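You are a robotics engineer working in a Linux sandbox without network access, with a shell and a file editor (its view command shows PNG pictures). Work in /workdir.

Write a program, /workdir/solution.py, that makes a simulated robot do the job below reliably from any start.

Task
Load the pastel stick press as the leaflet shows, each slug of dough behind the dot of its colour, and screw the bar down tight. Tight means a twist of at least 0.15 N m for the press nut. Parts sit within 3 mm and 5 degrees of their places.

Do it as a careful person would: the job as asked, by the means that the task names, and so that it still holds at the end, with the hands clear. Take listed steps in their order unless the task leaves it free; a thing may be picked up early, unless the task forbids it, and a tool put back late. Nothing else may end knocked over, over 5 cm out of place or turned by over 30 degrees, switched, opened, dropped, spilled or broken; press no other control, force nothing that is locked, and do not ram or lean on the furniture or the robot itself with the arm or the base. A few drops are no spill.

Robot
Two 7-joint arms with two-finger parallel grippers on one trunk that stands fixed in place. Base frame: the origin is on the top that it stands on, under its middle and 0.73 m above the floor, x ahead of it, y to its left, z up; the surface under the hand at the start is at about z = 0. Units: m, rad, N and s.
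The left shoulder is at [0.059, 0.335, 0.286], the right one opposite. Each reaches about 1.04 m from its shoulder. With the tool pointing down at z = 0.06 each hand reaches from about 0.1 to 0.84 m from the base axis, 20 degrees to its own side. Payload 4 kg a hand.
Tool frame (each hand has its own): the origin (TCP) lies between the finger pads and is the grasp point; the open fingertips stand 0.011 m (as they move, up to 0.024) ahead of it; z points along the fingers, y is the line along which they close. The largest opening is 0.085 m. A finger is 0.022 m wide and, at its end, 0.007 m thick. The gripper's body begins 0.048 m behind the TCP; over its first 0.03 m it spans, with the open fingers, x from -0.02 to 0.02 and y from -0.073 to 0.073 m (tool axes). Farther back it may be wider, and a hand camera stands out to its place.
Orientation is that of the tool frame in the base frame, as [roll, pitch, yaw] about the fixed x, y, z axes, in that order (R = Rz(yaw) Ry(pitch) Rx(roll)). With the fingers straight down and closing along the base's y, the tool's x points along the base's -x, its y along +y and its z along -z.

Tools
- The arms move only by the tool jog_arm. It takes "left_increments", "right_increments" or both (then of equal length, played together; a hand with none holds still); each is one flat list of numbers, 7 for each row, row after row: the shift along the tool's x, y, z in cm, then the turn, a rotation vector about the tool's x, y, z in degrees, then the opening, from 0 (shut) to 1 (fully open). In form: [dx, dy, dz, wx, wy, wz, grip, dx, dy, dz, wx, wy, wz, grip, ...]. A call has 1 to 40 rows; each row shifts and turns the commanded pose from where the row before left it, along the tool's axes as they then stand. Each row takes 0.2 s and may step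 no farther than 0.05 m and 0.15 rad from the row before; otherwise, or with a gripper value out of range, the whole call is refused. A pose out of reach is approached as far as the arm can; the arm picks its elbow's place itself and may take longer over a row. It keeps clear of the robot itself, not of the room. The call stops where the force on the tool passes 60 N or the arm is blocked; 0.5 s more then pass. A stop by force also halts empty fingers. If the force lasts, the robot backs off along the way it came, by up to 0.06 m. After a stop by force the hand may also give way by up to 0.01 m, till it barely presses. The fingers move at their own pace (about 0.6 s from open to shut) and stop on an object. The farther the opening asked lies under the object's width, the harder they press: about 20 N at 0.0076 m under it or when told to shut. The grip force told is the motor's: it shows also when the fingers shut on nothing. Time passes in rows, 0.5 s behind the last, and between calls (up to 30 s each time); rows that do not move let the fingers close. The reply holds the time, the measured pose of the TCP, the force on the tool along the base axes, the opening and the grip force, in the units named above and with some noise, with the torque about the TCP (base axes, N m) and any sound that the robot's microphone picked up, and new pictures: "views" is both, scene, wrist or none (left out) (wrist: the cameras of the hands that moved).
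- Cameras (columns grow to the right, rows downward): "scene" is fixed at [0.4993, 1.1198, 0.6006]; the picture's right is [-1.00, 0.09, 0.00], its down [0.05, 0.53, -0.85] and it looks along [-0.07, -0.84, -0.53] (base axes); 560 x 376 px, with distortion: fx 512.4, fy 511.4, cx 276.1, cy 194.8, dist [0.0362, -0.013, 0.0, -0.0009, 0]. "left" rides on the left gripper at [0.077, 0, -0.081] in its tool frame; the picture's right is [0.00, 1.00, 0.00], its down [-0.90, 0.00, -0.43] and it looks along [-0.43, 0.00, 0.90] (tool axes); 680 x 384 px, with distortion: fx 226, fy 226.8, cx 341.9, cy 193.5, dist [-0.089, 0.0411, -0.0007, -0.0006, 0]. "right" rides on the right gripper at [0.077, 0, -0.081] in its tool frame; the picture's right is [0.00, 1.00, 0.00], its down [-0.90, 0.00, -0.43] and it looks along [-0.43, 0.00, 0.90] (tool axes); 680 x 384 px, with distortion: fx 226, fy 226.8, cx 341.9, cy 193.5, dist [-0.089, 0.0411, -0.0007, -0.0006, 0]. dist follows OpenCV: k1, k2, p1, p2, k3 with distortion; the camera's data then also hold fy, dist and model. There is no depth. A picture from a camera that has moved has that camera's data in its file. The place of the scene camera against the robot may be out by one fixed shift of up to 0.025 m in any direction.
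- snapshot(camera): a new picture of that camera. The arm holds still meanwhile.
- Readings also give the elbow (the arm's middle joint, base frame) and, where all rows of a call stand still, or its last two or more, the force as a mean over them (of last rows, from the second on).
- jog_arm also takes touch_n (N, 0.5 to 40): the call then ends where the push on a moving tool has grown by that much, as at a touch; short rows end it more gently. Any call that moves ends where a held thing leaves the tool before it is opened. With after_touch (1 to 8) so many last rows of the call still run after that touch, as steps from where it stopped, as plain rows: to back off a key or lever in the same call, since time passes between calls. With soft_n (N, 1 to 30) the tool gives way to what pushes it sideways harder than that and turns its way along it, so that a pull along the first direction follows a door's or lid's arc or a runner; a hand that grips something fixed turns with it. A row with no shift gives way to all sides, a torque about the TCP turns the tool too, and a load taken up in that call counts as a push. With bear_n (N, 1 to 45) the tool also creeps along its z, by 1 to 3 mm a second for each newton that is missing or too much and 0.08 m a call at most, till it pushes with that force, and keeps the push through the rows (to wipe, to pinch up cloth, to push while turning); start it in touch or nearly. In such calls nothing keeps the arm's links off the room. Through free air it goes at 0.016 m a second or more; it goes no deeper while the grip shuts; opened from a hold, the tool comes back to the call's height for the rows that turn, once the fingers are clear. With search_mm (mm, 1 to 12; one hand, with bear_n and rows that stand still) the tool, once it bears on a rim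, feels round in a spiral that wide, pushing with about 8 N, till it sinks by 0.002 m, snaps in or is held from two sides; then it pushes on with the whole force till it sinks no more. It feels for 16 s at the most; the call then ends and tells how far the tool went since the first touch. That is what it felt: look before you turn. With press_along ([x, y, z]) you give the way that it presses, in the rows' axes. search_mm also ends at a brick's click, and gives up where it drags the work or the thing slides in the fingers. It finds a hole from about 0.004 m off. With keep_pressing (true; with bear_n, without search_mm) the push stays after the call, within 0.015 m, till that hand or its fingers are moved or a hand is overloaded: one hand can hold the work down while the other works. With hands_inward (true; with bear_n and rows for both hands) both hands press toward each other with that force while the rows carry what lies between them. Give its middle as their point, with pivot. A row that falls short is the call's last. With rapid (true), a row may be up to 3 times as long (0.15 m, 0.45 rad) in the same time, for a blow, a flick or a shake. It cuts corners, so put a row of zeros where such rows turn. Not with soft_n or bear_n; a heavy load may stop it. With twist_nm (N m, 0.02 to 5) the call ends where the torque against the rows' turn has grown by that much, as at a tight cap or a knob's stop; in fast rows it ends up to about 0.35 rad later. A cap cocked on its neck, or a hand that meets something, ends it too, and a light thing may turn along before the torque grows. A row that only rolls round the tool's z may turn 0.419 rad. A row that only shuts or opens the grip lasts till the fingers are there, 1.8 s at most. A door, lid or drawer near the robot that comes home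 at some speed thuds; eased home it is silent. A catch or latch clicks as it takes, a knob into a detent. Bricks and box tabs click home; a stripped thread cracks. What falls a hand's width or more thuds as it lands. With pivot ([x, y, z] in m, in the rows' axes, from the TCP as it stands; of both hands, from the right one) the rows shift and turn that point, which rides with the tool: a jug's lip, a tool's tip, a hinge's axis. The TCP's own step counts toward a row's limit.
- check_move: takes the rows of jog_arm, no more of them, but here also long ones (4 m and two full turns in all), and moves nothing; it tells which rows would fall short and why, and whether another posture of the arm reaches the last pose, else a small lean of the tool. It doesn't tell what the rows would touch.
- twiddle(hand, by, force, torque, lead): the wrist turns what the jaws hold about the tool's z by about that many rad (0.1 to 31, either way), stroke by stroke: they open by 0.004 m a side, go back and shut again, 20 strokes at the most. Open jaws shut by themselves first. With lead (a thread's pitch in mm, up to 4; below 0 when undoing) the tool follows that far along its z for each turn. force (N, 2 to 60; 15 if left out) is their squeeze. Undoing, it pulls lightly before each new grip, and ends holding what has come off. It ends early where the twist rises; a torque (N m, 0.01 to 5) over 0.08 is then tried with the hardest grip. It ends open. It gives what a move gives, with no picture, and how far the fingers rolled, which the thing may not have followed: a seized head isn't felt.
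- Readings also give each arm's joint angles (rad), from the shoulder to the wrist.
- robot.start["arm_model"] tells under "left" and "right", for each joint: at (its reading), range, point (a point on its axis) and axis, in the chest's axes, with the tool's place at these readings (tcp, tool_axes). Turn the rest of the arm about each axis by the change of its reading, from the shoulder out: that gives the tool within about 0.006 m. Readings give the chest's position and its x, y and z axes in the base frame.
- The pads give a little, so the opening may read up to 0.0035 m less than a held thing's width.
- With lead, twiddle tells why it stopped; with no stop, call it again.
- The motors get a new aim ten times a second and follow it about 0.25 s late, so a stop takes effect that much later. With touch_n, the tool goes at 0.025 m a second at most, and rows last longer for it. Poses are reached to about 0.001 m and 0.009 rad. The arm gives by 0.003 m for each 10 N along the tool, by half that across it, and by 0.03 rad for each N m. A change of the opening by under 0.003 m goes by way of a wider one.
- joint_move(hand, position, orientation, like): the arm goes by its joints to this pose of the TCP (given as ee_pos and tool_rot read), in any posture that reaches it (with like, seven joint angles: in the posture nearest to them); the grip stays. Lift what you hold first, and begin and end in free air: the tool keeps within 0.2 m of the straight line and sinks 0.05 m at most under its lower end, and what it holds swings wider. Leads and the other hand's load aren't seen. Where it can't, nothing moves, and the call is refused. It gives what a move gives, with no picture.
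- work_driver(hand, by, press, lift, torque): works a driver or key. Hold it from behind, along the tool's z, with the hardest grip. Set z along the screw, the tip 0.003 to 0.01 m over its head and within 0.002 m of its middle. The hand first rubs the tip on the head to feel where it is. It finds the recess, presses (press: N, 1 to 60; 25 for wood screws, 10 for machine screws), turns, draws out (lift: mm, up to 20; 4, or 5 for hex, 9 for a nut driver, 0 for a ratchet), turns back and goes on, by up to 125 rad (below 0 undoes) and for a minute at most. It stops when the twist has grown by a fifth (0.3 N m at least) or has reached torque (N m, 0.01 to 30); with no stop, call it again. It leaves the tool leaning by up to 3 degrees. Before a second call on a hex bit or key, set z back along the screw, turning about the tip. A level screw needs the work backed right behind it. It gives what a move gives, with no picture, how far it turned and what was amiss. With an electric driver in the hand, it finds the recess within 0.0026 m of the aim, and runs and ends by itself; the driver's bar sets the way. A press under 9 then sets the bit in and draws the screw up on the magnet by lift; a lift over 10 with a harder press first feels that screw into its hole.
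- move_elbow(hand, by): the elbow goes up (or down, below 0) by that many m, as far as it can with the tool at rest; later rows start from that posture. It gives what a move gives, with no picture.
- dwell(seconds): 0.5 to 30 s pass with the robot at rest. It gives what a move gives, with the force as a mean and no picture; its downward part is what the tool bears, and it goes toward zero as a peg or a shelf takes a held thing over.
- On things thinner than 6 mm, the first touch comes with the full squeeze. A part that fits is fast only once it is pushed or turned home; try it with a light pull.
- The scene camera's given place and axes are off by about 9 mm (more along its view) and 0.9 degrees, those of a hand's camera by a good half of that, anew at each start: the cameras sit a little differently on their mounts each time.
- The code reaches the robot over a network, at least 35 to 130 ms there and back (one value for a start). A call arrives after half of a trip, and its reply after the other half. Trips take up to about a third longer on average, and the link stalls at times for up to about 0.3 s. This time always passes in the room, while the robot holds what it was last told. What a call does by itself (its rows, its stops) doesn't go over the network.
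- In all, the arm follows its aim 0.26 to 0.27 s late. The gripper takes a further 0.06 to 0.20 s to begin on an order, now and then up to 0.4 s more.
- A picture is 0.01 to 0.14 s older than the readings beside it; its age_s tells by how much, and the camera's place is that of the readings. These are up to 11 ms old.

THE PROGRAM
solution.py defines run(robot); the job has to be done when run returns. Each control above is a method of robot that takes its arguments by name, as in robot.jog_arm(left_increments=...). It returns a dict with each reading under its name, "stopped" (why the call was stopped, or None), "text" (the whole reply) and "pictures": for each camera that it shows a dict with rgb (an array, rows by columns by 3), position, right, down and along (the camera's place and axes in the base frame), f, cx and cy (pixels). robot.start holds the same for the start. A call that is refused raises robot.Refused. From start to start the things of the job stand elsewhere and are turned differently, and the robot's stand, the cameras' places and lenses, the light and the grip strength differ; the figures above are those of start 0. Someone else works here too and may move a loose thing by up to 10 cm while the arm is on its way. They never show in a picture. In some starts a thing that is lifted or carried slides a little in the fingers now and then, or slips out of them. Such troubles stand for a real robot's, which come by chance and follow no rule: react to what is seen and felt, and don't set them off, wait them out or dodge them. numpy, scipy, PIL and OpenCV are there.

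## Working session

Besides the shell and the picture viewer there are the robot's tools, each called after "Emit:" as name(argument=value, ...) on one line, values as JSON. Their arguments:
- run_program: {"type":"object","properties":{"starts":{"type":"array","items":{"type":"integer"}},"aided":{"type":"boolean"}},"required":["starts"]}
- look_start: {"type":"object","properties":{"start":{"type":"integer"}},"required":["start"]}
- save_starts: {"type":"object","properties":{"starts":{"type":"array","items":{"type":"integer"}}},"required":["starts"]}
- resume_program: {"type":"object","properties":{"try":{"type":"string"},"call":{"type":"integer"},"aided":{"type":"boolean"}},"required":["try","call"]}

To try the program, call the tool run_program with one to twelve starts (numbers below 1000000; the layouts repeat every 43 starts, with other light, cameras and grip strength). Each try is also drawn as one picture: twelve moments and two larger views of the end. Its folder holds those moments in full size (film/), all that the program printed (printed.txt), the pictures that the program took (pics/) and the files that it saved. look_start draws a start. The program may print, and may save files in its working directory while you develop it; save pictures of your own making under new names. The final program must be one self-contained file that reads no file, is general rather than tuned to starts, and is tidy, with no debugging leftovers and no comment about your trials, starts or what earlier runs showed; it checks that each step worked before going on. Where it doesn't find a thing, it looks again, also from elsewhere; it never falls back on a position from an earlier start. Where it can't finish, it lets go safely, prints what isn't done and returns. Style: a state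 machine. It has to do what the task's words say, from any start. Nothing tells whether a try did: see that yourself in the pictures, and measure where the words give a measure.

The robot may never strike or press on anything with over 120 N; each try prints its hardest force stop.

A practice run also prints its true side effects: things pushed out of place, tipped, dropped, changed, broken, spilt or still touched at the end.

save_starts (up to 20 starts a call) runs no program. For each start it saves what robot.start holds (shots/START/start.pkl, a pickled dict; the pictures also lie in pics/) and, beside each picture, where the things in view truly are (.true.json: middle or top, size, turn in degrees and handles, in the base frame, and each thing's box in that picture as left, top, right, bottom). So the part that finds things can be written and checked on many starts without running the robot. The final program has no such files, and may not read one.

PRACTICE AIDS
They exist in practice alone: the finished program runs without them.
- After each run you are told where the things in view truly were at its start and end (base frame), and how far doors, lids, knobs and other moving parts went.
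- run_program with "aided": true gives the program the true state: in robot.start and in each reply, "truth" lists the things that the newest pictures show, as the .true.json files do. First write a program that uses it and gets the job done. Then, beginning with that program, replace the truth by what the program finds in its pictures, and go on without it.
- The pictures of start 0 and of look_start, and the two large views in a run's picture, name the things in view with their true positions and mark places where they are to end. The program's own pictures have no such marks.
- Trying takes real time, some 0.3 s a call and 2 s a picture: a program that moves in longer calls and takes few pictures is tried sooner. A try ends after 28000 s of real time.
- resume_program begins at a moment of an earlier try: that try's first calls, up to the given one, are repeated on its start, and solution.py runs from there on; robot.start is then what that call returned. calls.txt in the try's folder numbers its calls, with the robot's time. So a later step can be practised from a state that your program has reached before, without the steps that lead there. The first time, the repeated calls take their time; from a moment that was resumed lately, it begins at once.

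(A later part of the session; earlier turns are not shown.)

```bash
cd /workdir && cat dev/src/16* dev/src/17* dev/src/18*
```

```text
# ---------------------------------------------------------------- fitting shapes to pictures

LEVEL_PLAY = vec(5, 5, 0, 0, 0, 0.1)              # how far a fit may shift and turn a thing
LOOSE_PLAY = vec(5, 5, 5, 0.2, 0.2, 0.2)
HELD_PLAY = vec(1.5, 0.3, 3, 0.01, 0.06, 0.01)
LENS_PLAY = vec(5, 5, 6, 10, 10, 10, 0.7, 0.7, 0.7)


@dataclass
class Sighting:
    """Points on a thing's edges, and the lines in one picture on which they were found."""
    thing: Thing
    view: View
    points: np.ndarray
    normals: np.ndarray
    found: np.ndarray
    weights: np.ndarray

    def misses(self):
        return ((self.view.pixels(self.thing.pose.outer(self.points)) - self.found) * self.normals).sum(-1)


def visible_edges(thing, view, others):
    eye = view.eye.at
    edges = thing.shape.edges(thing.pose.inner(eye))
    edges = edges[sample(view.open, view.pixels(thing.pose.outer(edges[:, :3]))) > 0.99]
    sight = np.linspace(thing.middle, eye, 12)
    for other in {thing, *others}:
        if len(edges) and other.distance(sight).min() < thing.shape.extent + 20:
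            edges = edges[~other.hides(thing.pose.outer(edges[:, :3]), eye)]
    return edges


def sight_edges(thing, view, edges, reach):
    """Looks across each expected edge, up to reach pixels away, for the real one."""
    pixels = view.pixels(thing.pose.outer(edges[:, :3]))
    along = unit(view.pixels(thing.pose.outer(edges[:, :3] + edges[:, 3:])) - pixels)
    normals = along[:, ::-1] * (1, -1)
    offsets = np.arange(-reach - 1, reach + 1.1, 0.5)
    across = pixels[:, None] + offsets[:, None] * normals[:, None]
    profile = sum(sample(view.smooth, across + side * along[:, None]) for side in (-1, 0, 1)) / 3
    slope = norm(profile[:, 2:] - profile[:, :-2])
    before, here, after = slope[:, :-2], slope[:, 1:-1], slope[:, 2:]
    appeal = (here >= before) * (here > after) * np.sqrt(here) * np.exp(-(offsets[2:-2] / reach) ** 2)
    best = appeal.argmax(1)
    before, here, after, appeal = (values[np.arange(len(best)), best] for values in (before, here, after, appeal))
    offset = offsets[2:-2][best] + np.clip(0.25 * (after - before) / (2 * here - before - after + 1e-6), -0.25, 0.25)
    weights = (appeal > 0) * here ** 2 / (here ** 2 + 5.0 ** 2)
    return Sighting(thing, view, edges[:, :3], normals, pixels + offset[:, None] * normals, weights)


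def fit(things, views, others=(), play=LEVEL_PLAY, axes=np.eye(3), lens=None, reach=4):
    """Moves the things, and the lens if given, until their edges lie on those in the pictures.

    Gives the share of the expected edges that were found."""
    pairs = [(thing, view, visible_edges(thing, view, others)) for thing in things for view in views]
    pairs = [pair for pair in pairs if len(pair[2]) > 5]
    if not pairs:
        return 0.0
    first = [(thing.pose, thing.middle) for thing in things]
    scale = np.r_[np.tile(play, len(things)), LENS_PLAY * (lens is not None)]
    free = np.flatnonzero(scale)
    state = np.r_[np.zeros(6 * len(things)), lens.error / LENS_PLAY if lens else np.zeros(9)]

    def misses(trial):
        changes = trial * scale
        for thing, (pose, middle), change in zip(things, first, changes[:-9].reshape(-1, 6)):
            spin = turn(axes @ change[3:])
            thing.pose = Pose(middle + spin @ (pose.at - middle) + axes @ change[:3], spin @ pose.axes)
        if lens:
            lens.error = changes[-9:]
        return np.concatenate([sighting.misses() for sighting in sightings])

    for span in (reach, reach, max(2, reach // 2), 1.5):
        sightings = [sight_edges(*pair, span) for pair in pairs]
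        trust = np.concatenate([sighting.weights for sighting in sightings])
        miss = misses(state)
        slopes = np.array([(misses(state + 0.01 * np.eye(len(state))[i]) - miss) / 0.01 for i in free]).T
        step = np.zeros(len(free))
        for _ in range(6):
            weights = trust / (1 + ((miss + slopes @ step) / (0.5 * span)) ** 2) ** 2
            step = -np.linalg.solve(slopes.T * weights @ slopes + np.eye(len(free)), slopes.T * weights @ miss + state[free])
        state[free] += step
        miss = misses(state)
    return float(np.mean(trust * (np.abs(miss) < 1)))


# ---------------------------------------------------------------- finding things

class Chart:
    """A level square of the room seen from above, as several views together show it."""

    def __init__(self, views, centre, size, cell=2.0):
        span = np.arange(-size / 2, size / 2 + 0.1, cell)
        self.views, self.cell = views, cell
        self.points = centre + np.stack(np.meshgrid(span, span, [0.0]), -1)[:, :, 0]
        self.pixels = [view.pixels(self.points).astype(np.float32) for view in views]
        self.shown = np.array([sample(view.open, pixels) > 0.99 for view, pixels in zip(views, self.pixels)])
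        self.count = self.shown.sum(0)

    @cached_property
    def tones(self):
        """The median over the views, which is free of glare and of things at other heights."""
        stack = np.array([sample(view.tones, pixels) for view, pixels in zip(self.views, self.pixels)])
        stack[~self.shown] = 9.0
        return np.take_along_axis(np.sort(stack, 0), np.maximum(self.count - 1, 0)[None, ..., None] // 2, 0)[0]

    @cached_property
    def grain(self):
        """The direction across the edges on which the views agree, as cosine and sine of twice its angle."""
        total, weights = 0.0, 0.5
        for view, pixels, shown in zip(self.views, self.pixels, self.shown):
            across = np.sqrt(sample(view.grain, pixels).view(np.complex64)).view(np.float32)
            y, x = ((slope * across).sum(-1) for slope in np.gradient(pixels, axis=(0, 1)))
            weight = shown * view.nearness(self.points)
            total += np.dstack([x * x - y * y, 2 * x * y]) * (weight * (across ** 2).sum(-1) / (x * x + y * y + 1e-9))[..., None]
            weights += weight
        return np.float32(total / weights[..., None])

    def gather(self, image, offsets, weights=1.0):
        """For each cell, the mean of the image at these offsets from it, times their weights."""
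        cells = np.rint(offsets[:, 1::-1] / self.cell).astype(int)
        half = np.abs(cells).max()
        kernel = np.zeros((2 * half + 1,) * 2, np.float32)
        np.add.at(kernel, tuple((cells + half).T), weights / len(cells))
        return cv2.filter2D(np.float32(image), -1, kernel, borderType=cv2.BORDER_CONSTANT)


HUES = {"red": (0.95, -0.07, 0.3), "yellow": (0.09, -1.15, 0.25), "green": (-0.64, -0.72, 0.25),
        "blue": (-0.45, 0.64, 0.25), "purple": (0.43, 0.74, 0.25), "brass": (0.14, -0.77, 0.17),
        "wood": (0.17, -0.4, 0.12), "steel": (-0.02, -0.03, 0.08), "paper": (-0.02, -0.05, 0.07),
        "dark teal": (-0.3, 0.0, 0.1), "bench": (-0.17, -0.02, 0.06)}        # redness, blueness, tolerance
VEIL_TONE, VEIL_DENSITY = np.float32([-0.62, -0.2, 0.03]), 0.33              # a clear tube dims all toward this tone


def likeness(tones, colour):
    """From 0 to 1: how like the colour the tones are. A strong colour may show stronger still."""
    redness, blueness, tolerance = HUES[colour]
    hues = tones[..., 1:]
    if (strength := float(np.hypot(redness, blueness))) > 0.6:
        hues = hues * (strength / np.maximum(norm(hues), strength))[..., None]
    return np.exp(-((hues[..., 0] - redness) ** 2 + (hues[..., 1] - blueness) ** 2) / (2 * tolerance ** 2))


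def veiling(inside, beside):
    """From 0 to 1: how much the tones inside look like those beside them seen through a clear tube."""
    stress = np.float32([1, 1.5, 1.5])
    seen, expected = (inside - beside) * stress, VEIL_DENSITY * (VEIL_TONE - beside) * stress
    return np.maximum(2 * (seen * expected).sum(-1) / (norm(seen) ** 2 + norm(expected) ** 2 + 0.002), 0) ** 2


def round_evidence(shape, middles, axes, view):
    """For a round part at each of many places: how its outline and its colour match the view, and how much shows."""
    middles, axes = np.float32(middles[:, None]), np.float32(axes[:, None])
    sight = unit(np.float32(view.eye.at) - middles)
    side = unit(np.cross(axes, sight))
    near = np.cross(side, axes) * np.sign((axes * sight).sum(-1, keepdims=True))
    heights = vec(0.15, 0.33, 0.5, 0.72, 0.88) * shape.height
    radii = np.float32(shape.radius(heights) - 0.8 * shape.clear)[:, None]
    spine = middles + np.float32(heights - shape.height / 2)[:, None] * axes
    half = np.float32(shape.height / 2) * axes

    def tones(points):
        return sample(view.tones, view.pixels(points))

    (left, shown_left), (right, shown_right) = (view.edge_match(spine + way * radii * side, axes) for way in (-1, 1))
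    outline = (0.3 * np.minimum(left, right) + 0.12 * (left + right)).mean(1)
    cos, sin = (np.float32(f(vec(50, 75, 105, 130) * DEG))[:, None] for f in (np.cos, np.sin))
    for end, radius, out in ((middles - half, radii[0], near), (middles + half, radii[-1], -near)):
        outline += 0.23 * view.edge_match(end + radius * (cos * side + sin * out), cos * out - sin * side)[0].mean(1)
    inside = [tones(spine + way * radii * side) for way in (-0.55, 0.55)]
    beside = [tones(spine + way * (radii + 5) * side) for way in (-1, 1)]
    if shape.clear:
        colour = np.minimum(*map(veiling, inside, beside)).mean(1)
    else:
        colour = sum(likeness(tone, shape.colour) for tone in inside).mean(1) / 2
    if shape.colour == "steel":
        gleam = tones(np.concatenate([spine, middles + half], 1))[..., 0].max(1) - np.minimum(*beside)[..., 0].mean(1)
        colour *= np.clip(0.5 + 3 * gleam, 0.2, 1.2)
    return outline, colour, (shown_left * shown_right).mean(1)


def resemblance(shape, middles, axes, views, screens=()):
    """From 0 to about 0.8: how well the views agree on a round part at each of these places."""
    outline, colour, total = 0.0, 0.0, 0.3
    for view in views:
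        *evidence, shown = round_evidence(shape, middles, axes, view)
        weight = shown * view.nearness(middles)
        for screen in screens:
            weight *= ~screen.hides(middles, view.eye.at)
        outline, colour, total = outline + weight * evidence[0], colour + weight * evidence[1], total + weight
    return np.sqrt(np.maximum(outline * colour, 0)) / total


def peaks(places, scores, count, apart):
    """The indices of the best scores whose places lie apart."""
    scores, chosen = scores.copy(), []
    while len(chosen) < count and scores.max(initial=0) > 0:
        chosen.append(scores.argmax())
        scores[norm(places - places[chosen[-1]]) < apart] = 0
    return chosen


def climb(shape, middles, axes, views, screens, loose):
    """Round parts at the best-looking places near these; only loose ones may rise and tilt."""
    dice, each = np.random.default_rng(0), np.arange(len(middles))
    for size in (4, 3, 3, 2, 1, 0.5) if loose else (2, 0.7):
        steps = dice.normal(0, size, (160 if loose else 40, 6)) * (1, 1, loose, loose, loose, loose)
        steps[0] = 0
        middles, axes = middles[:, None] + steps[:, :3], unit(axes[:, None] + steps[:, 3:] / 20)
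        scores = resemblance(shape, middles.reshape(-1, 3), axes.reshape(-1, 3), views, screens).reshape(len(each), -1)
        middles, axes = middles[each, scores.argmax(1)], axes[each, scores.argmax(1)]
    return [Thing(shape, Pose(middle - axis * shape.height / 2, turn(turn_between(UP, axis + 1e-6))), score)
            for middle, axis, score in zip(middles, axes, scores.max(1))]


def patch(length, width, y=0.0):
    return np.array([(a, y + b, 0) for a in np.linspace(-length / 2, length / 2, 2 + int(length / 4))
                     for b in np.linspace(-width / 2, width / 2, 2 + int(width / 4))])


def flat_pattern(shape):
    """What a flat thing shows on a chart: its edges, and where it has and has not its colours."""
    if shape is LEAFLET:
        return (line_edge(vec(-210, 0, 0), vec(210, 0, 0)),
                [(["paper"], patch(420, 40, 30), 1.0), (["paper"], patch(420, 20, -20), -1.0)])
    edges = shape.creases[np.abs(shape.creases[:, 2] - shape.solids[0, 6]) < 1]
    face = patch(shape.length - 8, shape.width - 8)
    if shape is BASE:
        dots = np.vstack([patch(6, 6, DOT_Y) + (x, 0, 0) for x in SLOTS])
        return edges, [([shape.colour], face, 0.4), ([slug.colour for slug in SLUGS], dots, 0.8),
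                       ([slug.colour for slug in SLUGS], dots + (PITCH / 2, 0, 0), -0.8)]
    return edges, [([shape.colour], face, 1.0)]


def flat_guesses(shape, chart, count):
    """The places on the chart that look most like the shape."""
    edges, paint = flat_pattern(shape)
    hues = [sum(likeness(chart.tones, colour) for colour in colours) for colours, _, _ in paint]
    best, best_yaw = np.zeros((2, *chart.count.shape))
    for yaw in np.arange(0, 180 if shape in (PLATE, BAR) else 360, 1000 / shape.length) * DEG:
        spin, angles = yawed(yaw).T, 2 * (bearing(edges[:, 3:]) + yaw)
        outline = -sum(chart.gather(chart.grain[..., i], edges[:, :3] @ spin, f(angles)) for i, f in enumerate((np.cos, np.sin)))
        colour = sum(chart.gather(hue, points @ spin, weight) for hue, (_, points, weight) in zip(hues, paint))
        scores = np.sqrt(np.maximum(outline, 0) * np.maximum(colour, 0))
        best, best_yaw = np.maximum(best, scores), np.where(scores > best, yaw, best_yaw)
    places = chart.points.reshape(-1, 3)
    lean = Pose(vec(0, 0, 0), turn(vec(PI / 2 - LEAFLET_LEAN if shape is LEAFLET else 0, 0, 0)))
    return [Thing(shape, level_pose(*places[i, :2], 0, best_yaw.flat[i]) @ lean, best.flat[i])
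            for i in peaks(places, best.ravel(), count, min(shape.width * 0.8, 64) if shape is not LEAFLET else 12)]


def outline_match(thing, views, others=()):
    """From 0 to about 0.7: how well the views show edges where the thing's should be."""
    match, total = 0.0, 10.0
    for view in views:
        edges = visible_edges(thing, view, others)
        weight = view.nearness(thing.middle)
        match += weight * view.edge_match(thing.pose.outer(edges[:, :3]), edges[:, 3:] @ thing.pose.axes.T)[0].sum()
        total += weight * len(edges)
    return match / total * (1.8 if thing.shape.clear else 1.0)
```

```bash
cd /workdir && cat dev/src/19* dev/src/20*
```

```text
# ---------------------------------------------------------------- what is known of the bench

CLEARLY, FAINTLY = 0.43, 0.24          # scores at which a thing counts as seen
FLAT_STOCK = [([BASE], 1), ([LEAFLET], 1), ([PLATE], 1), ([BAR], 1), (RACKS, 3)]
ROUND_STOCK = [(slug, 1) for slug in SLUGS] + [(NUT, 2), (RAMMER, 5), (TUBE, 5)]


def ranked(things):
    return sorted(things, key=lambda thing: -thing.score)


class Bench:
    """The bench top and the things on it."""

    def __init__(self, shoulders):
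        self.fixtures = [Thing(TRUNK, level_pose(0, 0))] + [Thing(PEDESTAL, level_pose(*at[:2])) for at in shoulders]
        self.frame = level_pose(0, 0)
        self.low, self.high = vec(-2000, -2000), vec(2000, 2000)
        self.things = []
        self.seated = {}               # for each step that is done, its part on the press
        self.phantoms = []             # places where a closer look showed nothing

    def every(self, *shapes):
        return [thing for thing in self.things if thing.shape in shapes]

    def loose(self, *shapes):
        return [thing for thing in self.every(*shapes) if thing not in self.seated.values()]

    def besides(self, *things):
        return [thing for thing in self.things if thing not in things]

    @property
    def base(self):
        for base in self.every(BASE):
            return base
        raise Trouble("the press base is not in view")

    def overhang(self, points):
        """How far points lie beyond each of the bench's four sides."""
        local = self.frame.inner(points)[..., :2]
        return np.concatenate([local - self.high, self.low - local], -1)

    def trace_outline(self, views):
        """Finds the bench's sides, and gives the middle of the racks on it."""
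        chart = Chart(views, vec(400, 0, 0), 2000, 5)
        labels, _ = ndimage.label(ndimage.binary_opening(likeness(chart.tones, "bench") > 0.5, iterations=2))
        top = ndimage.binary_fill_holes(np.isin(labels, np.flatnonzero(np.bincount(labels.ravel()) > 400)[1:]))
        if not top.any():
            raise Trouble("the bench is not in view")
        rim = ndimage.binary_dilation(top) & ~ndimage.binary_erosion(top)
        self.frame = level_pose(0, 0, 0, np.angle(np.sum((chart.grain[rim] @ (1, 1j)) ** 2)) / 4)
        local = self.frame.inner(chart.points[top])[:, :2]
        self.low, self.high = local.min(0), local.max(0)
        wood = ndimage.binary_opening(likeness(chart.tones, "wood") > 0.5, iterations=2)
        wood &= self.overhang(chart.points).max(-1) < -20
        return chart.points[wood if wood.any() else top].mean(0)

    def spots(self, centre, size, step):
        """Points on the bench top in a square about centre, but for those behind the leaflet."""
        span = np.arange(-size / 2, size / 2 + 1, step)
        spots = (at_height(centre, 0) + np.stack(np.meshgrid(span, span, [0.0]), -1)).reshape(-1, 3)
        for leaflet in self.every(LEAFLET):
            along, _, before = leaflet.pose.inner(spots).T
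            spots = spots[(before > 0) | (np.abs(along) > LEAFLET.length / 2)]
        return spots[self.overhang(spots).max(-1) < 10]

    def ground(self, points):
        """The height on which a thing would rest at each of the points."""
        heights = np.zeros(points.shape[:-1])
        for thing in self.every(BASE, PLATE, BAR, *RACKS):
            local = np.abs(thing.pose.inner(points))
            over = (local[..., 0] < thing.shape.length / 2) & (local[..., 1] < thing.shape.width / 2)
            heights = np.maximum(heights, over * (thing.pose.at[2] + thing.shape.solids[0, 6]))
        return heights

    def room(self, points):
        """The distance from each point to the nearest thing; nothing off the bench."""
        nearest = np.min([thing.distance(points) for thing in self.things + self.fixtures], 0)
        return nearest * (self.overhang(points).max(-1) < 10)

    def resting_places(self, shape, centre, size, toppled):
        """Middles and axes with which a round part could rest in a square about centre."""
        spots = self.spots(centre, size, 6 if toppled else 4)
        holes = np.reshape([hole for rack in self.every(*RACKS) for hole in rack.pose.outer(RACK_HOLES)
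                            if np.abs(hole - centre)[:2].max() < size / 2 + 10 and shape is not NUT], (-1, 3))
        firm = spots[norm((spots[:, None] - holes)[..., :2]).min(1, initial=99) > 10]
        standing = np.vstack([firm + np.outer(self.ground(firm), UP), holes]) + UP * shape.height / 2
        middles, axes = [], []
        for axis in (UP, -UP)[:1 + shape.headed]:
            middles.append(standing)
            axes.append(np.tile(axis, (len(standing), 1)))
        along, slopes = np.linspace(-0.49, 0.49, 7)[:, None] * shape.height, vec(0, -1, 1, -2, 2, -3, 3, -4, 4) / 8
        for direction in heading(np.arange(0, 360 if shape.headed else 180, 18) * DEG) if toppled else ():
            props = self.ground(spots + along[..., None] * direction) + shape.radius(along + shape.height / 2)
            heights = np.array([(props - slope * along).max(0) for slope in slopes])
            middles.append(spots + np.outer(heights.min(0), UP))
            axes.append(unit(direction + np.outer(slopes[heights.argmin(0)], UP)))
        middles, axes = np.vstack(middles), np.vstack(axes)
        free = self.room(middles) > 4
        return middles[free], axes[free]

    def round_candidates(self, shape, views, centre, size, toppled=False):
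        """Round parts of this shape that show near centre and are not yet known, the likeliest first."""
        middles, axes = self.resting_places(shape, centre, size, toppled)
        scores = np.zeros(len(middles))
        for first in range(0, len(middles), 8000):
            batch = slice(first, first + 8000)
            scores[batch] = resemblance(shape, middles[batch], axes[batch], views) * self.credit(middles[batch])
        best = peaks(np.c_[middles, 25 * axes], scores, (3 + int(size / 120)) * (1 + (toppled or shape.headed)), 20)
        found = climb(shape, middles[best], axes[best], views, self.every(LEAFLET), toppled) if best else []
        for thing in found:
            thing.score *= self.credit(thing.middle)
        return ranked(thing for thing in found if self.has_room_for(thing))

    def credit(self, places):
        """Less than 1 where a closer look or a grasp has already shown nothing."""
        return 0.8 ** sum(norm(places - phantom) < 15 for phantom in self.phantoms)

    def discard(self, thing):
        self.things.remove(thing)
        self.phantoms.append(thing.middle)

    def has_room_for(self, thing):
        core = thing.balls[:, :3]
        return core[:, 2].min() > -4 and all(np.mean(other.distance(core) < 0) < 0.2 for other in self.things)

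    def flat_candidates(self, shapes, views, chart, count):
        """Flat things of these like shapes that show on the chart and are not yet known, the likeliest first."""
        found = []
        for guess in flat_guesses(shapes[0], chart, count):
            for shape in shapes:
                for yaw in (0, PI) if shape in RACKS else (0,):
                    thing = Thing(shape, guess.pose @ level_pose(0, 0, 0, yaw))
                    fit([thing], views, play=3 * LEVEL_PLAY, reach=6)
                    thing.score = outline_match(thing, views) * guess.score ** 0.3
                    found.append(thing)
        return ranked(found)

    def adopt(self, candidates, count, least=FAINTLY):
        """Takes up to count of the best candidates as real, where no other thing is."""
        full = len(self.things) + count
        for thing in ranked(candidates):
            if len(self.things) < full and thing.score >= least and self.has_room_for(thing):
                self.things.append(thing)

    def take_stock(self, views, centre, size):
        """Looks in a square about centre for every thing that is not known."""
        chart = Chart(views, at_height(centre, 12), size, 3)
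        for shapes, count in FLAT_STOCK:
            if missing := count - len(self.every(*shapes)):
                self.adopt(self.flat_candidates(shapes, views, chart, count + 2), missing, 0.33)
        for shape, count in ROUND_STOCK:
            candidates = []
            for toppled, least in ((False, CLEARLY), (True, FAINTLY)):
                if missing := count - len(self.every(shape)):
                    candidates += self.round_candidates(shape, views, centre, size, toppled)
                    self.adopt(candidates, missing, least)

    def examine(self, shape, views, centre, size, toppled):
        """Like round_candidates, but for close views: each part is fitted, and its outline counts too."""
        found = self.round_candidates(shape, views, centre, size, toppled)
        for thing in found:
            fit([thing], views, self.things, LOOSE_PLAY if toppled else LEVEL_PLAY, reach=3)
            thing.score = np.sqrt(thing.score * max(outline_match(thing, views, self.things), 0))
        return ranked(thing for thing in found if self.has_room_for(thing))

    def sightings(self, thing, views):
        """Where the views show a thing that is left out of the known ones: at its place, then ever farther off."""
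        if thing.shape.round:
            yield self.examine(thing.shape, views, thing.middle, 32, False)
            if not thing.upright:
                yield self.examine(thing.shape, views, thing.middle, 32, True)
            for toppled in (False, True):
                yield [other for other in self.examine(thing.shape, views, thing.middle, 240, toppled) if other.score > CLEARLY]
        else:
            for moved in (False, True):
                chart = Chart(views, at_height(thing.middle, 12), 520) if moved else None
                found = self.flat_candidates([thing.shape], views, chart, 2) if moved else [copy(thing)]
                for other in found:
                    fit([other], views, self.things)
                    other.score = 0.85 * outline_match(other, views, self.things)
                yield found

    def refind(self, thing, views):
        """Measures a thing again, also if it has been moved. Gives whether it was seen."""
        self.things.remove(thing)
        found = []
        for more in self.sightings(thing, views):
            found = ranked(found + more)
            if found and found[0].score > CLEARLY:
                break
        self.things.append(thing)
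        if not found or found[0].score < FAINTLY:
            return False
        for part in self.seated.values() if thing.shape is BASE else ():
            part.pose = found[0].pose @ thing.pose.inverse() @ part.pose
        thing.pose, thing.score = found[0].pose, max(found[0].score, thing.score)
        return True

    def calibrate(self, lens, views, centre):
        """Learns how a camera sits on its hand from the base, which must show in one place in all its views."""
        for base in flat_guesses(BASE, Chart(views, at_height(centre, DECK), 1100, 3), 4):
            lens.error = np.zeros(9)
            if [fit([base], views, lens=lens, reach=reach) for reach in (10, 8, 6, 4)][-1] > 0.6:
                self.things = [base]
                return
        lens.error = np.zeros(9)
        raise Trouble("the press base is not in view")

    def shows(self, thing, views):
        """Whether the views show the thing just where it is thought to be."""
        least = 0.27 if thing.shape.clear else 0.42 if thing.shape.round else 0.6
        return outline_match(thing, views, self.things) > least

    def check_seat(self, step, views, height=None):
        """Notes and gives whether the views show the step's part in its place on the press."""
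        self.things = self.besides(self.seated.pop(step, None))
        part = Thing(step.shape, self.base.pose @ level_pose(step.x, 0, height or step.seat))
        part.score = outline_match(part, views, self.things)
        if step.shape in SLUGS:
            top = part.pose.outer(patch(6, 6) + UP * step.shape.height)
            part.score = min(likeness(sample(view.tones, view.pixels(top)), step.shape.colour).mean()
                             + (view.cover(top).min() == 0) for view in views) * (part.score > 0.2)
        if part.score > (0.42 if step.shape.clear else 0.3):
            self.things.append(part)
            self.seated[step] = part
        return step in self.seated

    def changes(self, views, earlier):
        return []

# ---------------------------------------------------------------- the arms

UPPER_ARM, FOREARM, WRIST_TO_TCP = 421.0, 314.3, 309.5
REACH_MIN, REACH_MAX = 255.0, 724.0       # shoulder to wrist
SWING_RADIUS = 265.0                      # the wrist passes its own shoulder at least this far off
JOINT_ROOM = vec(2.0, 2.1, 1, 2.6, 1.25, 1.95, 2.8)       # how far each joint is let turn


class Arm:
    """One arm: its readings, the pose it was last told, and what it can reach."""

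    def __init__(self, link, name):
        self.link, self.name = link, name
        model = link.robot.start["arm_model"][name]
        chest = vec(*link.robot.start["chest position"])
        self.shoulder = 1000 * (chest + vec(*model["point"][0][:2], model["point"][1][2]))
        self.mirror = -np.sign(model["axis"][0][2])
        self.aim = self.pose
        self.home = self.folded(bearing(self.aim.at - self.shoulder))
        self.opening = self.gap
        self.lens, self.calibrated = Lens(), False
        self.first_view = View(link.pictures[name], self.lens, self.pose, self.gap)
        self.load = None               # what the hand holds, in the tool frame

    def reading(self, key):
        return self.link.readings[f"{self.name}_{key}"]

    @property
    def pose(self):
        return Pose(1000 * vec(*self.reading("ee_pos")),
                    Rotation.from_euler("xyz", self.reading("tool_rot")).as_matrix())

    @property
    def gap(self):
        return 1000 * self.reading("finger_gap")

    # -- reach

    @staticmethod
    def wrist(pose):
        return pose.at - WRIST_TO_TCP * pose.axes[:, 2]

    def elbow(self, pose):
        """Where the elbow is when it stands upright over the line to the wrist."""
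        span = self.wrist(pose) - self.shoulder
        length = np.clip(norm(span), 150.0, UPPER_ARM + FOREARM - 0.1)
        along = (length ** 2 + UPPER_ARM ** 2 - FOREARM ** 2) / (2 * length)
        ahead = unit(span)
        return self.shoulder + along * ahead + np.sqrt(UPPER_ARM ** 2 - along ** 2) * unit(UP - ahead[2] * ahead)

    def posture(self, pose):
        """The joint angles that reach pose with the elbow upright."""
        wrist, elbow = self.wrist(pose), self.elbow(pose)
        azimuth = bearing(wrist - self.shoulder)
        upper, fore = (np.arctan2(v @ heading(azimuth), v[2]) for v in (elbow - self.shoulder, wrist - elbow))
        fore = upper + (fore - upper) % (2 * PI)
        rest = (yawed(azimuth) @ turn(vec(0, fore, 0))).T @ pose.axes
        twist = wrap(np.arctan2(rest[1, 2], rest[0, 2]), PI)
        rest = yawed(-twist) @ rest
        bend = np.arctan2(rest[0, 2], rest[2, 2])
        roll = bearing((turn(vec(0, -bend, 0)) @ rest)[:, 0])
        m = self.mirror
        return vec(-m * azimuth, upper, 0, fore - upper, -m * twist, bend, m * wrap(roll - PI))

    def reaches(self, pose):
        if not REACH_MIN <= norm(self.wrist(pose) - self.shoulder) <= REACH_MAX:
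            return False
        joints = np.abs(self.posture(pose))
        return bool(np.all(joints < JOINT_ROOM))

    def drawn_in(self, pose):
        """The pose, shifted level toward the shoulder as far as is needed to reach it."""
        span = self.wrist(pose) - self.shoulder
        excess = norm(span[:2]) - np.sqrt(REACH_MAX ** 2 - span[2] ** 2)
        return pose.shifted(-max(excess, 0) * heading(bearing(span)))

    def folded(self, azimuth):
        """A pose high up and close to the shoulder."""
        return Pose(at_height(self.shoulder + 200 * heading(azimuth), 420), tool_axes(azimuth + PI))

    def swing(self, start, end):
        """Poses from start to end that pass round the shoulder and keep off the last joint's stop."""
        ends = []
        for pose in (start, end):
            wrist = self.wrist(pose) - self.shoulder
            lean, yaw = lean_and_yaw(pose.axes)
            roll = -self.mirror * self.posture(pose)[6]
            facing = roll + wrap(yaw - bearing(wrist) - PI - roll)
            ends.append(np.r_[wrist, yawed(-bearing(wrist)) @ lean, facing, min(norm(wrist[:2]), SWING_RADIUS)])
        fine = []
        for share in np.linspace(0, 1, 3 + int(norm(end.at - start.at) / 15 + 8 * abs(ends[1][6] - ends[0][6])))[1:-1]:
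            mix = ends[0] + share * (ends[1] - ends[0])
            azimuth = bearing(mix[:3])
            wrist = heading(azimuth) * max(norm(mix[:2]), mix[7]) + UP * mix[2]
            axes = yawed(azimuth) @ turn(mix[3:6]) @ tool_axes(mix[6] + PI)
            fine.append(Pose(self.shoulder + wrist + WRIST_TO_TCP * axes[:, 2], axes))
        return fine + [end]

    def balls(self, poses, gap, load=None):
        """For each pose, the centres of balls that fill the arm, the hand and its load; and their radii."""
        hand = hand_balls(round(gap))
        hand = hand + np.outer(np.clip(-0.06 * hand[:, 2], 0, 8), (0, 0, 0, 1))
        hand = np.vstack([hand, load.balls]) if load else hand
        centres = [np.vstack([pose.outer(hand[:, :3]), np.linspace([self.wrist(pose), self.shoulder], self.elbow(pose), 7)[1:].reshape(-1, 3)])
                   for pose in poses]
        return np.array(centres), np.r_[hand[:, 3], np.full(12, 50.0)]

    # -- moves

    def rows(self, path):
        rows, last = [], self.aim
        for goal in path:
            for pose in straight(last, goal, 49.0, 0.148):
                step = last.inverse() @ pose
                grip = np.clip(self.opening / FULL_GAP, 0, 1)
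                rows.append((pose, [*(step.at / 10), *(turn_of(step.axes) / DEG), grip]))
                last = pose
        return rows

    def increments(self, rows):
        return {f"{self.name}_increments": [float(value) for _, row in rows for value in row]}

    def follow(self, path, look=False, **options):
        """Moves along the poses. Gives whether a touch ended the move; any other stop is a Trouble."""
        rows = self.rows(path)
        for first in range(0, len(rows), 40):
            batch = rows[first:first + 40]
            views = "wrist" if look and first + 40 >= len(rows) else "none"
            reply = self.link.call("jog_arm", views=views, **self.increments(batch), **options)
            fault = reply["stopped"] or next((text for key, text in reply.items() if "out of reach" in key), None)
            settled = len(batch) > 3 and norm(batch[-1][0].at - batch[-3][0].at) < 11
            self.aim = self.pose if fault or "soft_n" in options else batch[-1][0].toward(self.pose, 0.5 * settled)
            if fault and "as was asked" in fault:
                return True
            if fault:
                raise Trouble(f"the {self.name} arm stopped: {fault}")
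        return False

    def move(self, pose, pace=44.0, ease=2.0, **options):
        return self.follow(paced(self.aim, [pose], pace, min(pace, ease)), **options)

    def can_move(self, pose):
        reply = self.link.call("check_move", **self.increments(self.rows([pose])))
        return not any("fall short" in key for key in reply)

    def set_opening(self, gap):
        self.opening = gap
        self.follow([self.aim] * 2)

    def twiddle(self, angle, torque, lead):
        """Turns what is between the fingers. Gives how far, and whether the twist has risen to the torque."""
        reply = self.link.call("twiddle", hand=self.name, by=angle, force=15, torque=torque, lead=lead)
        self.aim = self.pose
        return abs(reply.get("fingers rolled", 0)), "rose to the torque" in (reply["stopped"] or "")

    def view(self):
        """The picture that came with the last move, or a new one."""
        if self.name not in self.link.pictures:
            self.follow([self.aim], look=True)
        return View(self.link.pictures[self.name], self.lens, self.pose, self.gap, copy(self.load))

    @property
    def askew(self):
        """Whether the elbow has wandered from upright."""
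        return (norm(1000 * vec(*self.reading("elbow")) - self.elbow(self.aim)) > 90
                or np.abs(self.posture(self.aim) - self.reading("joint angles"))[4:].max() > 0.3)

    def straighten(self):
        """Brings the elbow back upright if it has wandered; the hand must be in free air."""
        if not self.askew:
            return
        with suppress(Trouble):
            self.link.call("joint_move", hand=self.name, position=list(self.aim.at / 1000), like=list(self.posture(self.aim)),
                           orientation=list(Rotation.from_matrix(self.aim.axes).as_euler("xyz")))
            self.aim = self.pose


class Link:
    """The robot's controls, with the newest readings and pictures."""

    def __init__(self, robot):
        self.robot = robot
        self.readings = dict(robot.start)
        self.pictures = robot.start["pictures"]

    def call(self, control, **arguments):
        try:
            reply = getattr(self.robot, control)(**arguments)
        except self.robot.Refused as refusal:
            raise Trouble(f"{control} was refused: {refusal}") from refusal
        self.readings.update(reply)
        self.pictures = reply.get("pictures", {})
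        return reply
```

```bash
cd /workdir && cat dev/src/25*
```

```text
# ---------------------------------------------------------------- planning

BITES = {TUBE: 24.0, PLATE: 8.0, RAMMER: 17.0, BAR: 11.5, NUT: 11.0, **dict.fromkeys(SLUGS, 14.0)}    # fingers' overlap
PITCHES = vec(0, -12, 12, -24, 24, -35, 35, -45, 45, -56, 56) * DEG
SPINS = np.arange(0, 360, 15) * DEG
STEEPEST = -0.5                        # the fingers point down by at least this much
AMPLE = 30.0                           # more clearance than this is not worked out


@dataclass
class Plan:
    """How one part is to be picked up and where it is to be put."""
    arm: Arm
    grasp: Pose
    load: Thing        # the part in the tool frame
    width: float
    opening: float
    cost: float
    goal: Pose = None  # of the part
    staged: bool = False               # whether the goal is on the bench
    doubted: bool = False              # whether the part has been measured twice


def cheapest(plans):
    return min(filter(None, plans), key=lambda plan: plan.cost, default=None)


class Planner:
    """Chooses grasps, ways and viewpoints that are in reach and clear of all that is known."""

    def __init__(self, bench, arms):
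        self.bench, self.arms = bench, arms
        self.shunned = []              # poses of the hand that have given trouble
        self.used_eyes = []

    def clearance(self, arm, poses, gap, load=None, ignore=(), alone=False):
        """For each pose, how far the arm and its load keep from all else; alone leaves out the other arm."""
        centres, radii = arm.balls(poses, gap, load)
        radii = np.broadcast_to(radii, centres.shape[:2])
        room = (self.leeway() - self.bench.overhang(centres)).min(-1)
        room[:, -12:] = np.inf
        room[centres[..., 2] < radii + 0.5] = 0
        for thing in self.bench.besides(*ignore) + self.bench.fixtures:
            near = norm(centres - thing.middle) < thing.shape.extent + radii + AMPLE
            near[:, -12:] &= thing.shape is not PEDESTAL
            room[near] = np.minimum(room[near], thing.distance(centres[near]))
        for other in () if alone else set(self.arms) - {arm}:
            (places,), sizes = other.balls([other.aim], other.gap)
            bulky = radii > 15
            apart = norm(centres[bulky][:, None] - places) - sizes - 25
            room[bulky] = np.minimum(room[bulky], apart.min(1))
        return np.minimum((room - radii).min(1), AMPLE)

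    def leeway(self):
        """How far a hand may pass beyond each side of the bench; it keeps off the side behind the leaflet."""
        sides = heading(bearing(self.bench.frame.axes[:, 0]) + np.arange(4) * PI / 2)
        for leaflet in self.bench.every(LEAFLET):
            return np.where(sides @ leaflet.axis < -0.6, -15.0, 160.0)
        return np.full(4, 130.0)

    def dislike(self, pose):
        return sum(15 for bad in self.shunned if norm(bad.at - pose.at) < 40 and bad.angle_to(pose) < 0.45)

    # -- grasps

    @staticmethod
    def end_holds(part, pitch):
        """Holds on the part's upper end, with the fingers at this pitch to its axis: spot, axes, width and cost."""
        shape = part.shape
        depth = BITES[shape] - 8
        for end, height in ((np.eye(3), shape.height - depth), (turn(vec(PI, 0, 0)), depth)):
            frame = part.pose.axes @ end
            if frame[2, 2] < (0.5 if shape.headed and height == depth else -0.4):
                continue
            if not shape.round:
                yield from ((part.pose.outer(vec(x, 0, height)), frame @ tool_axes(spin, pitch), shape.width, abs(x) / 10)
                            for spin in (0, PI) for x in range(-45, 46, 15))
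                continue
            frame = frame @ yawed(bearing(frame[2]))
            height = max(height, 7.0)
            yield from ((part.pose.outer(UP * height), frame @ tool_axes(spin, pitch), 2 * shape.radius(height), 0)
                        for spin in SPINS)

    @staticmethod
    def body_holds(part, pitch):
        """Holds from above on a toppled part: across it, or on both its ends."""
        shape = part.shape
        side = unit(np.cross(UP, part.axis))
        frame = np.array([part.axis, side, np.cross(part.axis, side)]).T
        for flip in (0, PI):
            for share in (0.2, 0.5, 0.85) if not shape.headed else (0.3, 0.7, 0.85):
                height = share * shape.height
                yield part.pose.outer(UP * height), frame @ tool_axes(flip, pitch), 2 * shape.radius(height), 4 * abs(share - 0.5)
            for off in (0, -6, 6):
                yield part.middle + off * side, frame @ tool_axes(flip + PI / 2, pitch), shape.height, 6 + abs(off) / 2

    def grasps(self, arm, part, holds):
        """Those of the holds that this arm can take, the easiest first."""
        shape, plans = part.shape, []
        for spot, axes, width, cost in holds:
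            grasp = Pose(spot - (fingertip(width) - 8) * axes[:, 2], axes)
            corners = grasp.outer(np.array([(a, b * (width / 2 + 11), fingertip(width)) for a in (-11, 11) for b in (-1, 1)]))
            floor = np.minimum(self.bench.ground(corners), spot[2] - 5) if shape.round else 0.0
            lift = max(0.0, np.max(floor + 2 - corners[:, 2]))
            grasp = grasp.shifted(UP * lift)
            if lift < 9 and axes[2, 2] < STEEPEST and arm.reaches(grasp) and arm.reaches(grasp.shifted(UP * 100)):
                held = grasp.inverse() @ part.pose
                if not shape.headed and held.axes[2, 2] > 0:
                    held = held @ Pose(UP * shape.height, turn(vec(PI, 0, 0)))
                cost += lift / 2 + self.dislike(grasp) + self.strain(arm, grasp) + 0.8 * arm.aim.angle_to(grasp)
                plans.append(Plan(arm, grasp, Thing(shape, held), width, width, cost))
        options = []
        for width in {plan.width for plan in plans}:
            alike = [plan for plan in plans if plan.width == width]
            for spare in (12.0, 7.0, 3.5):
                rooms = self.clearance(arm, [plan.grasp for plan in alike], width + 2 * spare, ignore=[part], alone=True)
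                options += [replace(plan, opening=width + 2 * spare, cost=plan.cost + 30 / min(room, spare))
                            for plan, room in zip(alike, rooms) if room > 1]
        return sorted(options, key=lambda plan: plan.cost)

    @staticmethod
    def strain(arm, pose):
        """Grows as a pose nears the limits of the arm."""
        span, joints = norm(arm.wrist(pose) - arm.shoulder), np.abs(arm.posture(pose))
        return max(0, span - 690, 290 - span) / 8 + 8 * max(0, joints[6] - 2.4) + 2 * joints[4]

    def puttings(self, plan, goal, part):
        """The plan completed with each turn of the goal in which the hand can put its load there."""
        arm, options = plan.arm, []
        for spin in SPINS if plan.load.shape.round else (0, PI):
            turned = Pose(goal.at, yawed(spin) @ goal.axes)
            pose = turned @ plan.load.pose.inverse()
            if pose.axes[2, 2] < STEEPEST and arm.reaches(pose) and arm.reaches(Pose(at_height(pose.at, 185), pose.axes)):
                cost = self.dislike(pose) + self.strain(arm, pose) + 0.2 * abs(arm.posture(pose)[6] - arm.posture(plan.grasp)[6])
                cost += 2 * abs(pose.axes[:, 1] @ self.bench.base.pose.axes[:, 0])       # fingers beside the row of studs
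                if turned.axes[2, 2] < 0.2:
                    cost += self.regrasp_cost(turned)
                options.append((turned, pose, cost))
        rooms = self.clearance(arm, [pose for _, pose, _ in options], plan.width + 10, None, [part], True) if options else []
        return [replace(plan, goal=turned, cost=plan.cost + cost + 30 / min(room, 10))
                for (turned, _, cost), room in zip(options, rooms) if room > 1]

    def regrasp_cost(self, pose):
        """How awkward it would be for the working arm to come at the top end of a part that lies so."""
        out, axis = at_height(pose.at - self.arms[0].shoulder, 0), pose.axes[:, 2]
        return 15 * norm(np.cross(unit(out), axis)) + max(abs(norm(out + 230 * axis) - 520) - 120, 0) / 5

    def transfer(self, part, holds, goals):
        """The best plan to take the part by one of holds(part, pitch) and bring it to one of goals(plan), or None."""
        best = None
        for rank, arm in enumerate(self.arms):
            for pitch in PITCHES:
                toll = 35 * rank + abs(pitch) / DEG / 5
                if best and best.cost < toll + 6:
                    break
                for plan in self.grasps(arm, part, holds(part, pitch))[:1 if part.upright else 4]:
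                    plan.cost += toll
                    options = [option for goal in goals(plan) for option in self.puttings(plan, goal, part)]
                    best = cheapest([best, *options])
        return best

    def free_spots(self, near):
        """A few clear places on the bench, in easy reach of the working arm."""
        spots = self.bench.spots(near, 1000, 20)
        span = norm((spots - self.arms[0].shoulder)[:, :2])
        merit = 40 + np.minimum(self.bench.room(spots + UP * 8), 80) - norm(spots - near) / 20
        merit *= (span > 290) & (span < 620) & (self.bench.overhang(spots).max(-1) < -70) & (norm(spots) > 200)
        return spots[peaks(spots, merit, 4, 80)]

    @staticmethod
    def laid(plan, spot):
        """The pose in which the plan's load lies on its side at the spot, with the hand as upright as may be."""
        shape, axis = plan.load.shape, plan.load.axis
        tipped = 20 * DEG * (shape is NUT)             # a nut would roll: it is let fall on its hub
        up = unit(-UP + axis[2] * axis) * np.cos(tipped) + axis * np.sin(tipped)
        axes = TOOL_DOWN @ turn(turn_between(up, -UP)) @ plan.load.pose.axes
        return Pose(spot + UP * (shape.width / 2 + 4 + 25 * tipped) - axes @ shape.middle, axes)

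    def plan(self, part, step):
        """Straight onto the press where that is possible; else to a place on the bench that brings it nearer."""
        if part.upright or not part.shape.round:
            plan = self.transfer(part, self.end_holds, lambda _: [self.bench.base.pose @ level_pose(step.x, 0, step.release)])
            if plan or not part.shape.round:
                return plan
        spots = self.free_spots(part.middle)
        plan = self.transfer(part, self.end_holds, lambda _: [level_pose(*spot[:2], 3) for spot in spots])
        if not part.upright and (not plan or plan.cost > 40):
            holds = self.end_holds if part.axis[2] < -0.8 else self.body_holds
            other = self.transfer(part, holds, lambda plan: [self.laid(plan, spot) for spot in spots])
            plan = cheapest([plan, other and replace(other, cost=other.cost + 25)])
        return plan and replace(plan, staged=True, cost=plan.cost + 30)

    def shelving(self, plan, part):
        """A plan to put the held part back on the bench, or None."""
        goals = [plan.grasp @ plan.load.pose]
        if part.shape.round:
            goals = [Pose(at_height(spot, plan.goal.at[2] if plan.staged else 3), plan.goal.axes)
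                     for spot in self.free_spots(plan.arm.aim.at)]
        return cheapest(option for goal in goals for option in self.puttings(replace(plan, staged=True), goal, part))

    def nut_grip(self, nut):
        """The arm and the pose with which to turn a nut, wound back so that the wrist has room for its strokes."""
        options = []
        for rank, arm in enumerate(self.arms):
            at = nut.pose.at + UP * (NUT.height - BITES[NUT] + 1 + fingertip(NUT.width))
            pose = Pose(at, tool_axes(bearing(at - arm.shoulder) + 1.5 * PI))
            span = norm(arm.wrist(pose.shifted(UP * 15)) - arm.shoulder)
            options.append((max(span - REACH_MAX, REACH_MIN - span, 0) + rank + self.dislike(pose), arm, pose))
        return min(options, key=lambda option: option[0])[1:]

    # -- ways

    def route(self, arm, goal):
        """The lowest clear way from where the hand is to the goal."""
        start, ways = arm.aim, []
        gap = max(arm.gap, arm.opening)
        enough = min(14, self.clearance(arm, [start, goal], gap, arm.load).min() - 1)
        hanging = 25 if not arm.load else 25 + arm.load.shape.height - BITES[arm.load.shape]
        for height in hanging + vec(80, 110, 150, 190, 240, 300, 360):
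            ends = [Pose(at_height(pose.at, max(height, pose.at[2])), pose.axes) for pose in (start, goal)]
            way = [arm.drawn_in(pose) for pose in [ends[0], *arm.swing(*ends)]]
            room = self.clearance(arm, way, gap, arm.load).min()
            if room >= enough:
                return way + [goal]
            ways.append((room, way))
        room, way = max(ways, key=lambda option: option[0])
        if room < 2:
            raise Trouble(f"the {arm.name} hand has no clear way")
        return way + [goal]

    def parking(self, arm, away_from):
        """A pose high over the bench, out of the way."""
        poses = [arm.folded(azimuth) for azimuth in np.arange(-100, 101, 10) * DEG]
        rooms = self.clearance(arm, poses, FULL_GAP, alone=True)
        return max(zip(poses, rooms), key=lambda option: norm(option[0].at - away_from) + 30 * option[1])[0]

    # -- viewpoints

    def circuit(self, arm, target):
        """Poses that show the target from all round."""
        facings = bearing(target - arm.shoulder) + vec(40, 135, 225, 320) * DEG
        return self.tour(arm, [pose for yaw in facings for pose in self.viewpoints(arm, target, tool_axes(yaw), [(0, 26)])])

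    @staticmethod
    def tour(arm, poses):
        """The poses in an order that saves the arm some way."""
        tour, poses = [arm.aim], list(poses)
        while poses:
            here = arm.posture(tour[-1])
            tour.append(poses.pop(np.argmin([norm(arm.posture(pose) - here) for pose in poses])))
        return tour[1:]

    def stations(self, arm, spots, count, centre, within):
        """Poses high over the bench and near centre that together show the spots best, away from those used before."""
        camera = arm.first_view
        poses = [Pose(at_height(arm.shoulder + radius * heading(azimuth), 325), tool_axes(azimuth + roll))
                 for radius in (290, 400, 510, 620) for azimuth in np.arange(-PI / 2, PI / 2, 90 / radius)
                 for roll in vec(35, 90, 180, 270, 325) * DEG]
        poses = [pose for pose in poses if norm((pose.at - centre)[:2]) < within]
        poses = [pose for pose, room in zip(poses, self.clearance(arm, poses, FULL_GAP))
                 if room > 15 and not self.dislike(pose)]
        cameras = [camera.taken_from(pose) for pose in poses]
        covers, eyes = np.array([each.cover(spots) for each in cameras]), np.array([each.eye.at for each in cameras])
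        fresh = np.prod([np.where(norm(eyes - eye) < 40, 0.7, 1) for eye in self.used_eyes], 0) * np.ones(len(poses))
        chosen, total = [], 1.0
        for _ in range(min(count, len(poses))):
            best = np.argmax(fresh * (covers / total ** 2).sum(1))
            chosen.append(poses[best])
            self.used_eyes.append(eyes[best])
            total = total + covers[best]
            fresh *= np.minimum(norm(eyes - eyes[best]) / 150, 1)
        return self.tour(arm, chosen)

    def viewpoints(self, arm, target, axes, sights):
        """Poses with about these axes that show the target from close by, along each (sideways, forward) sight."""
        chosen = []
        for sideways, forward in sights:
            options = []
            for distance in (175, 215, 260, 320):
                for share in (1, 0.6, 0.25):
                    for pitch in (0, -0.3, 0.3):
                        leaning = axes @ turn(vec(0, pitch, 0))
                        sight = unit(vec(-np.tan(forward * DEG), np.tan(share * sideways * DEG), 1))
                        pose = Pose(target - leaning @ (CAMERA_MOUNT.at + distance * sight), leaning)
                        if pose.at[2] > 105 and leaning[2, 2] < -0.6 and arm.reaches(pose):
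                            options.append((distance / 100 + 2 * (1 - share) + 2 * abs(pitch) + self.dislike(pose), pose))
            poses = [pose for _, pose in sorted(options, key=lambda option: option[0])]
            rooms = self.clearance(arm, poses, arm.opening, arm.load) if poses else []
            chosen += [pose for pose, room in zip(poses, rooms) if room > 14][:1]
        return chosen
```

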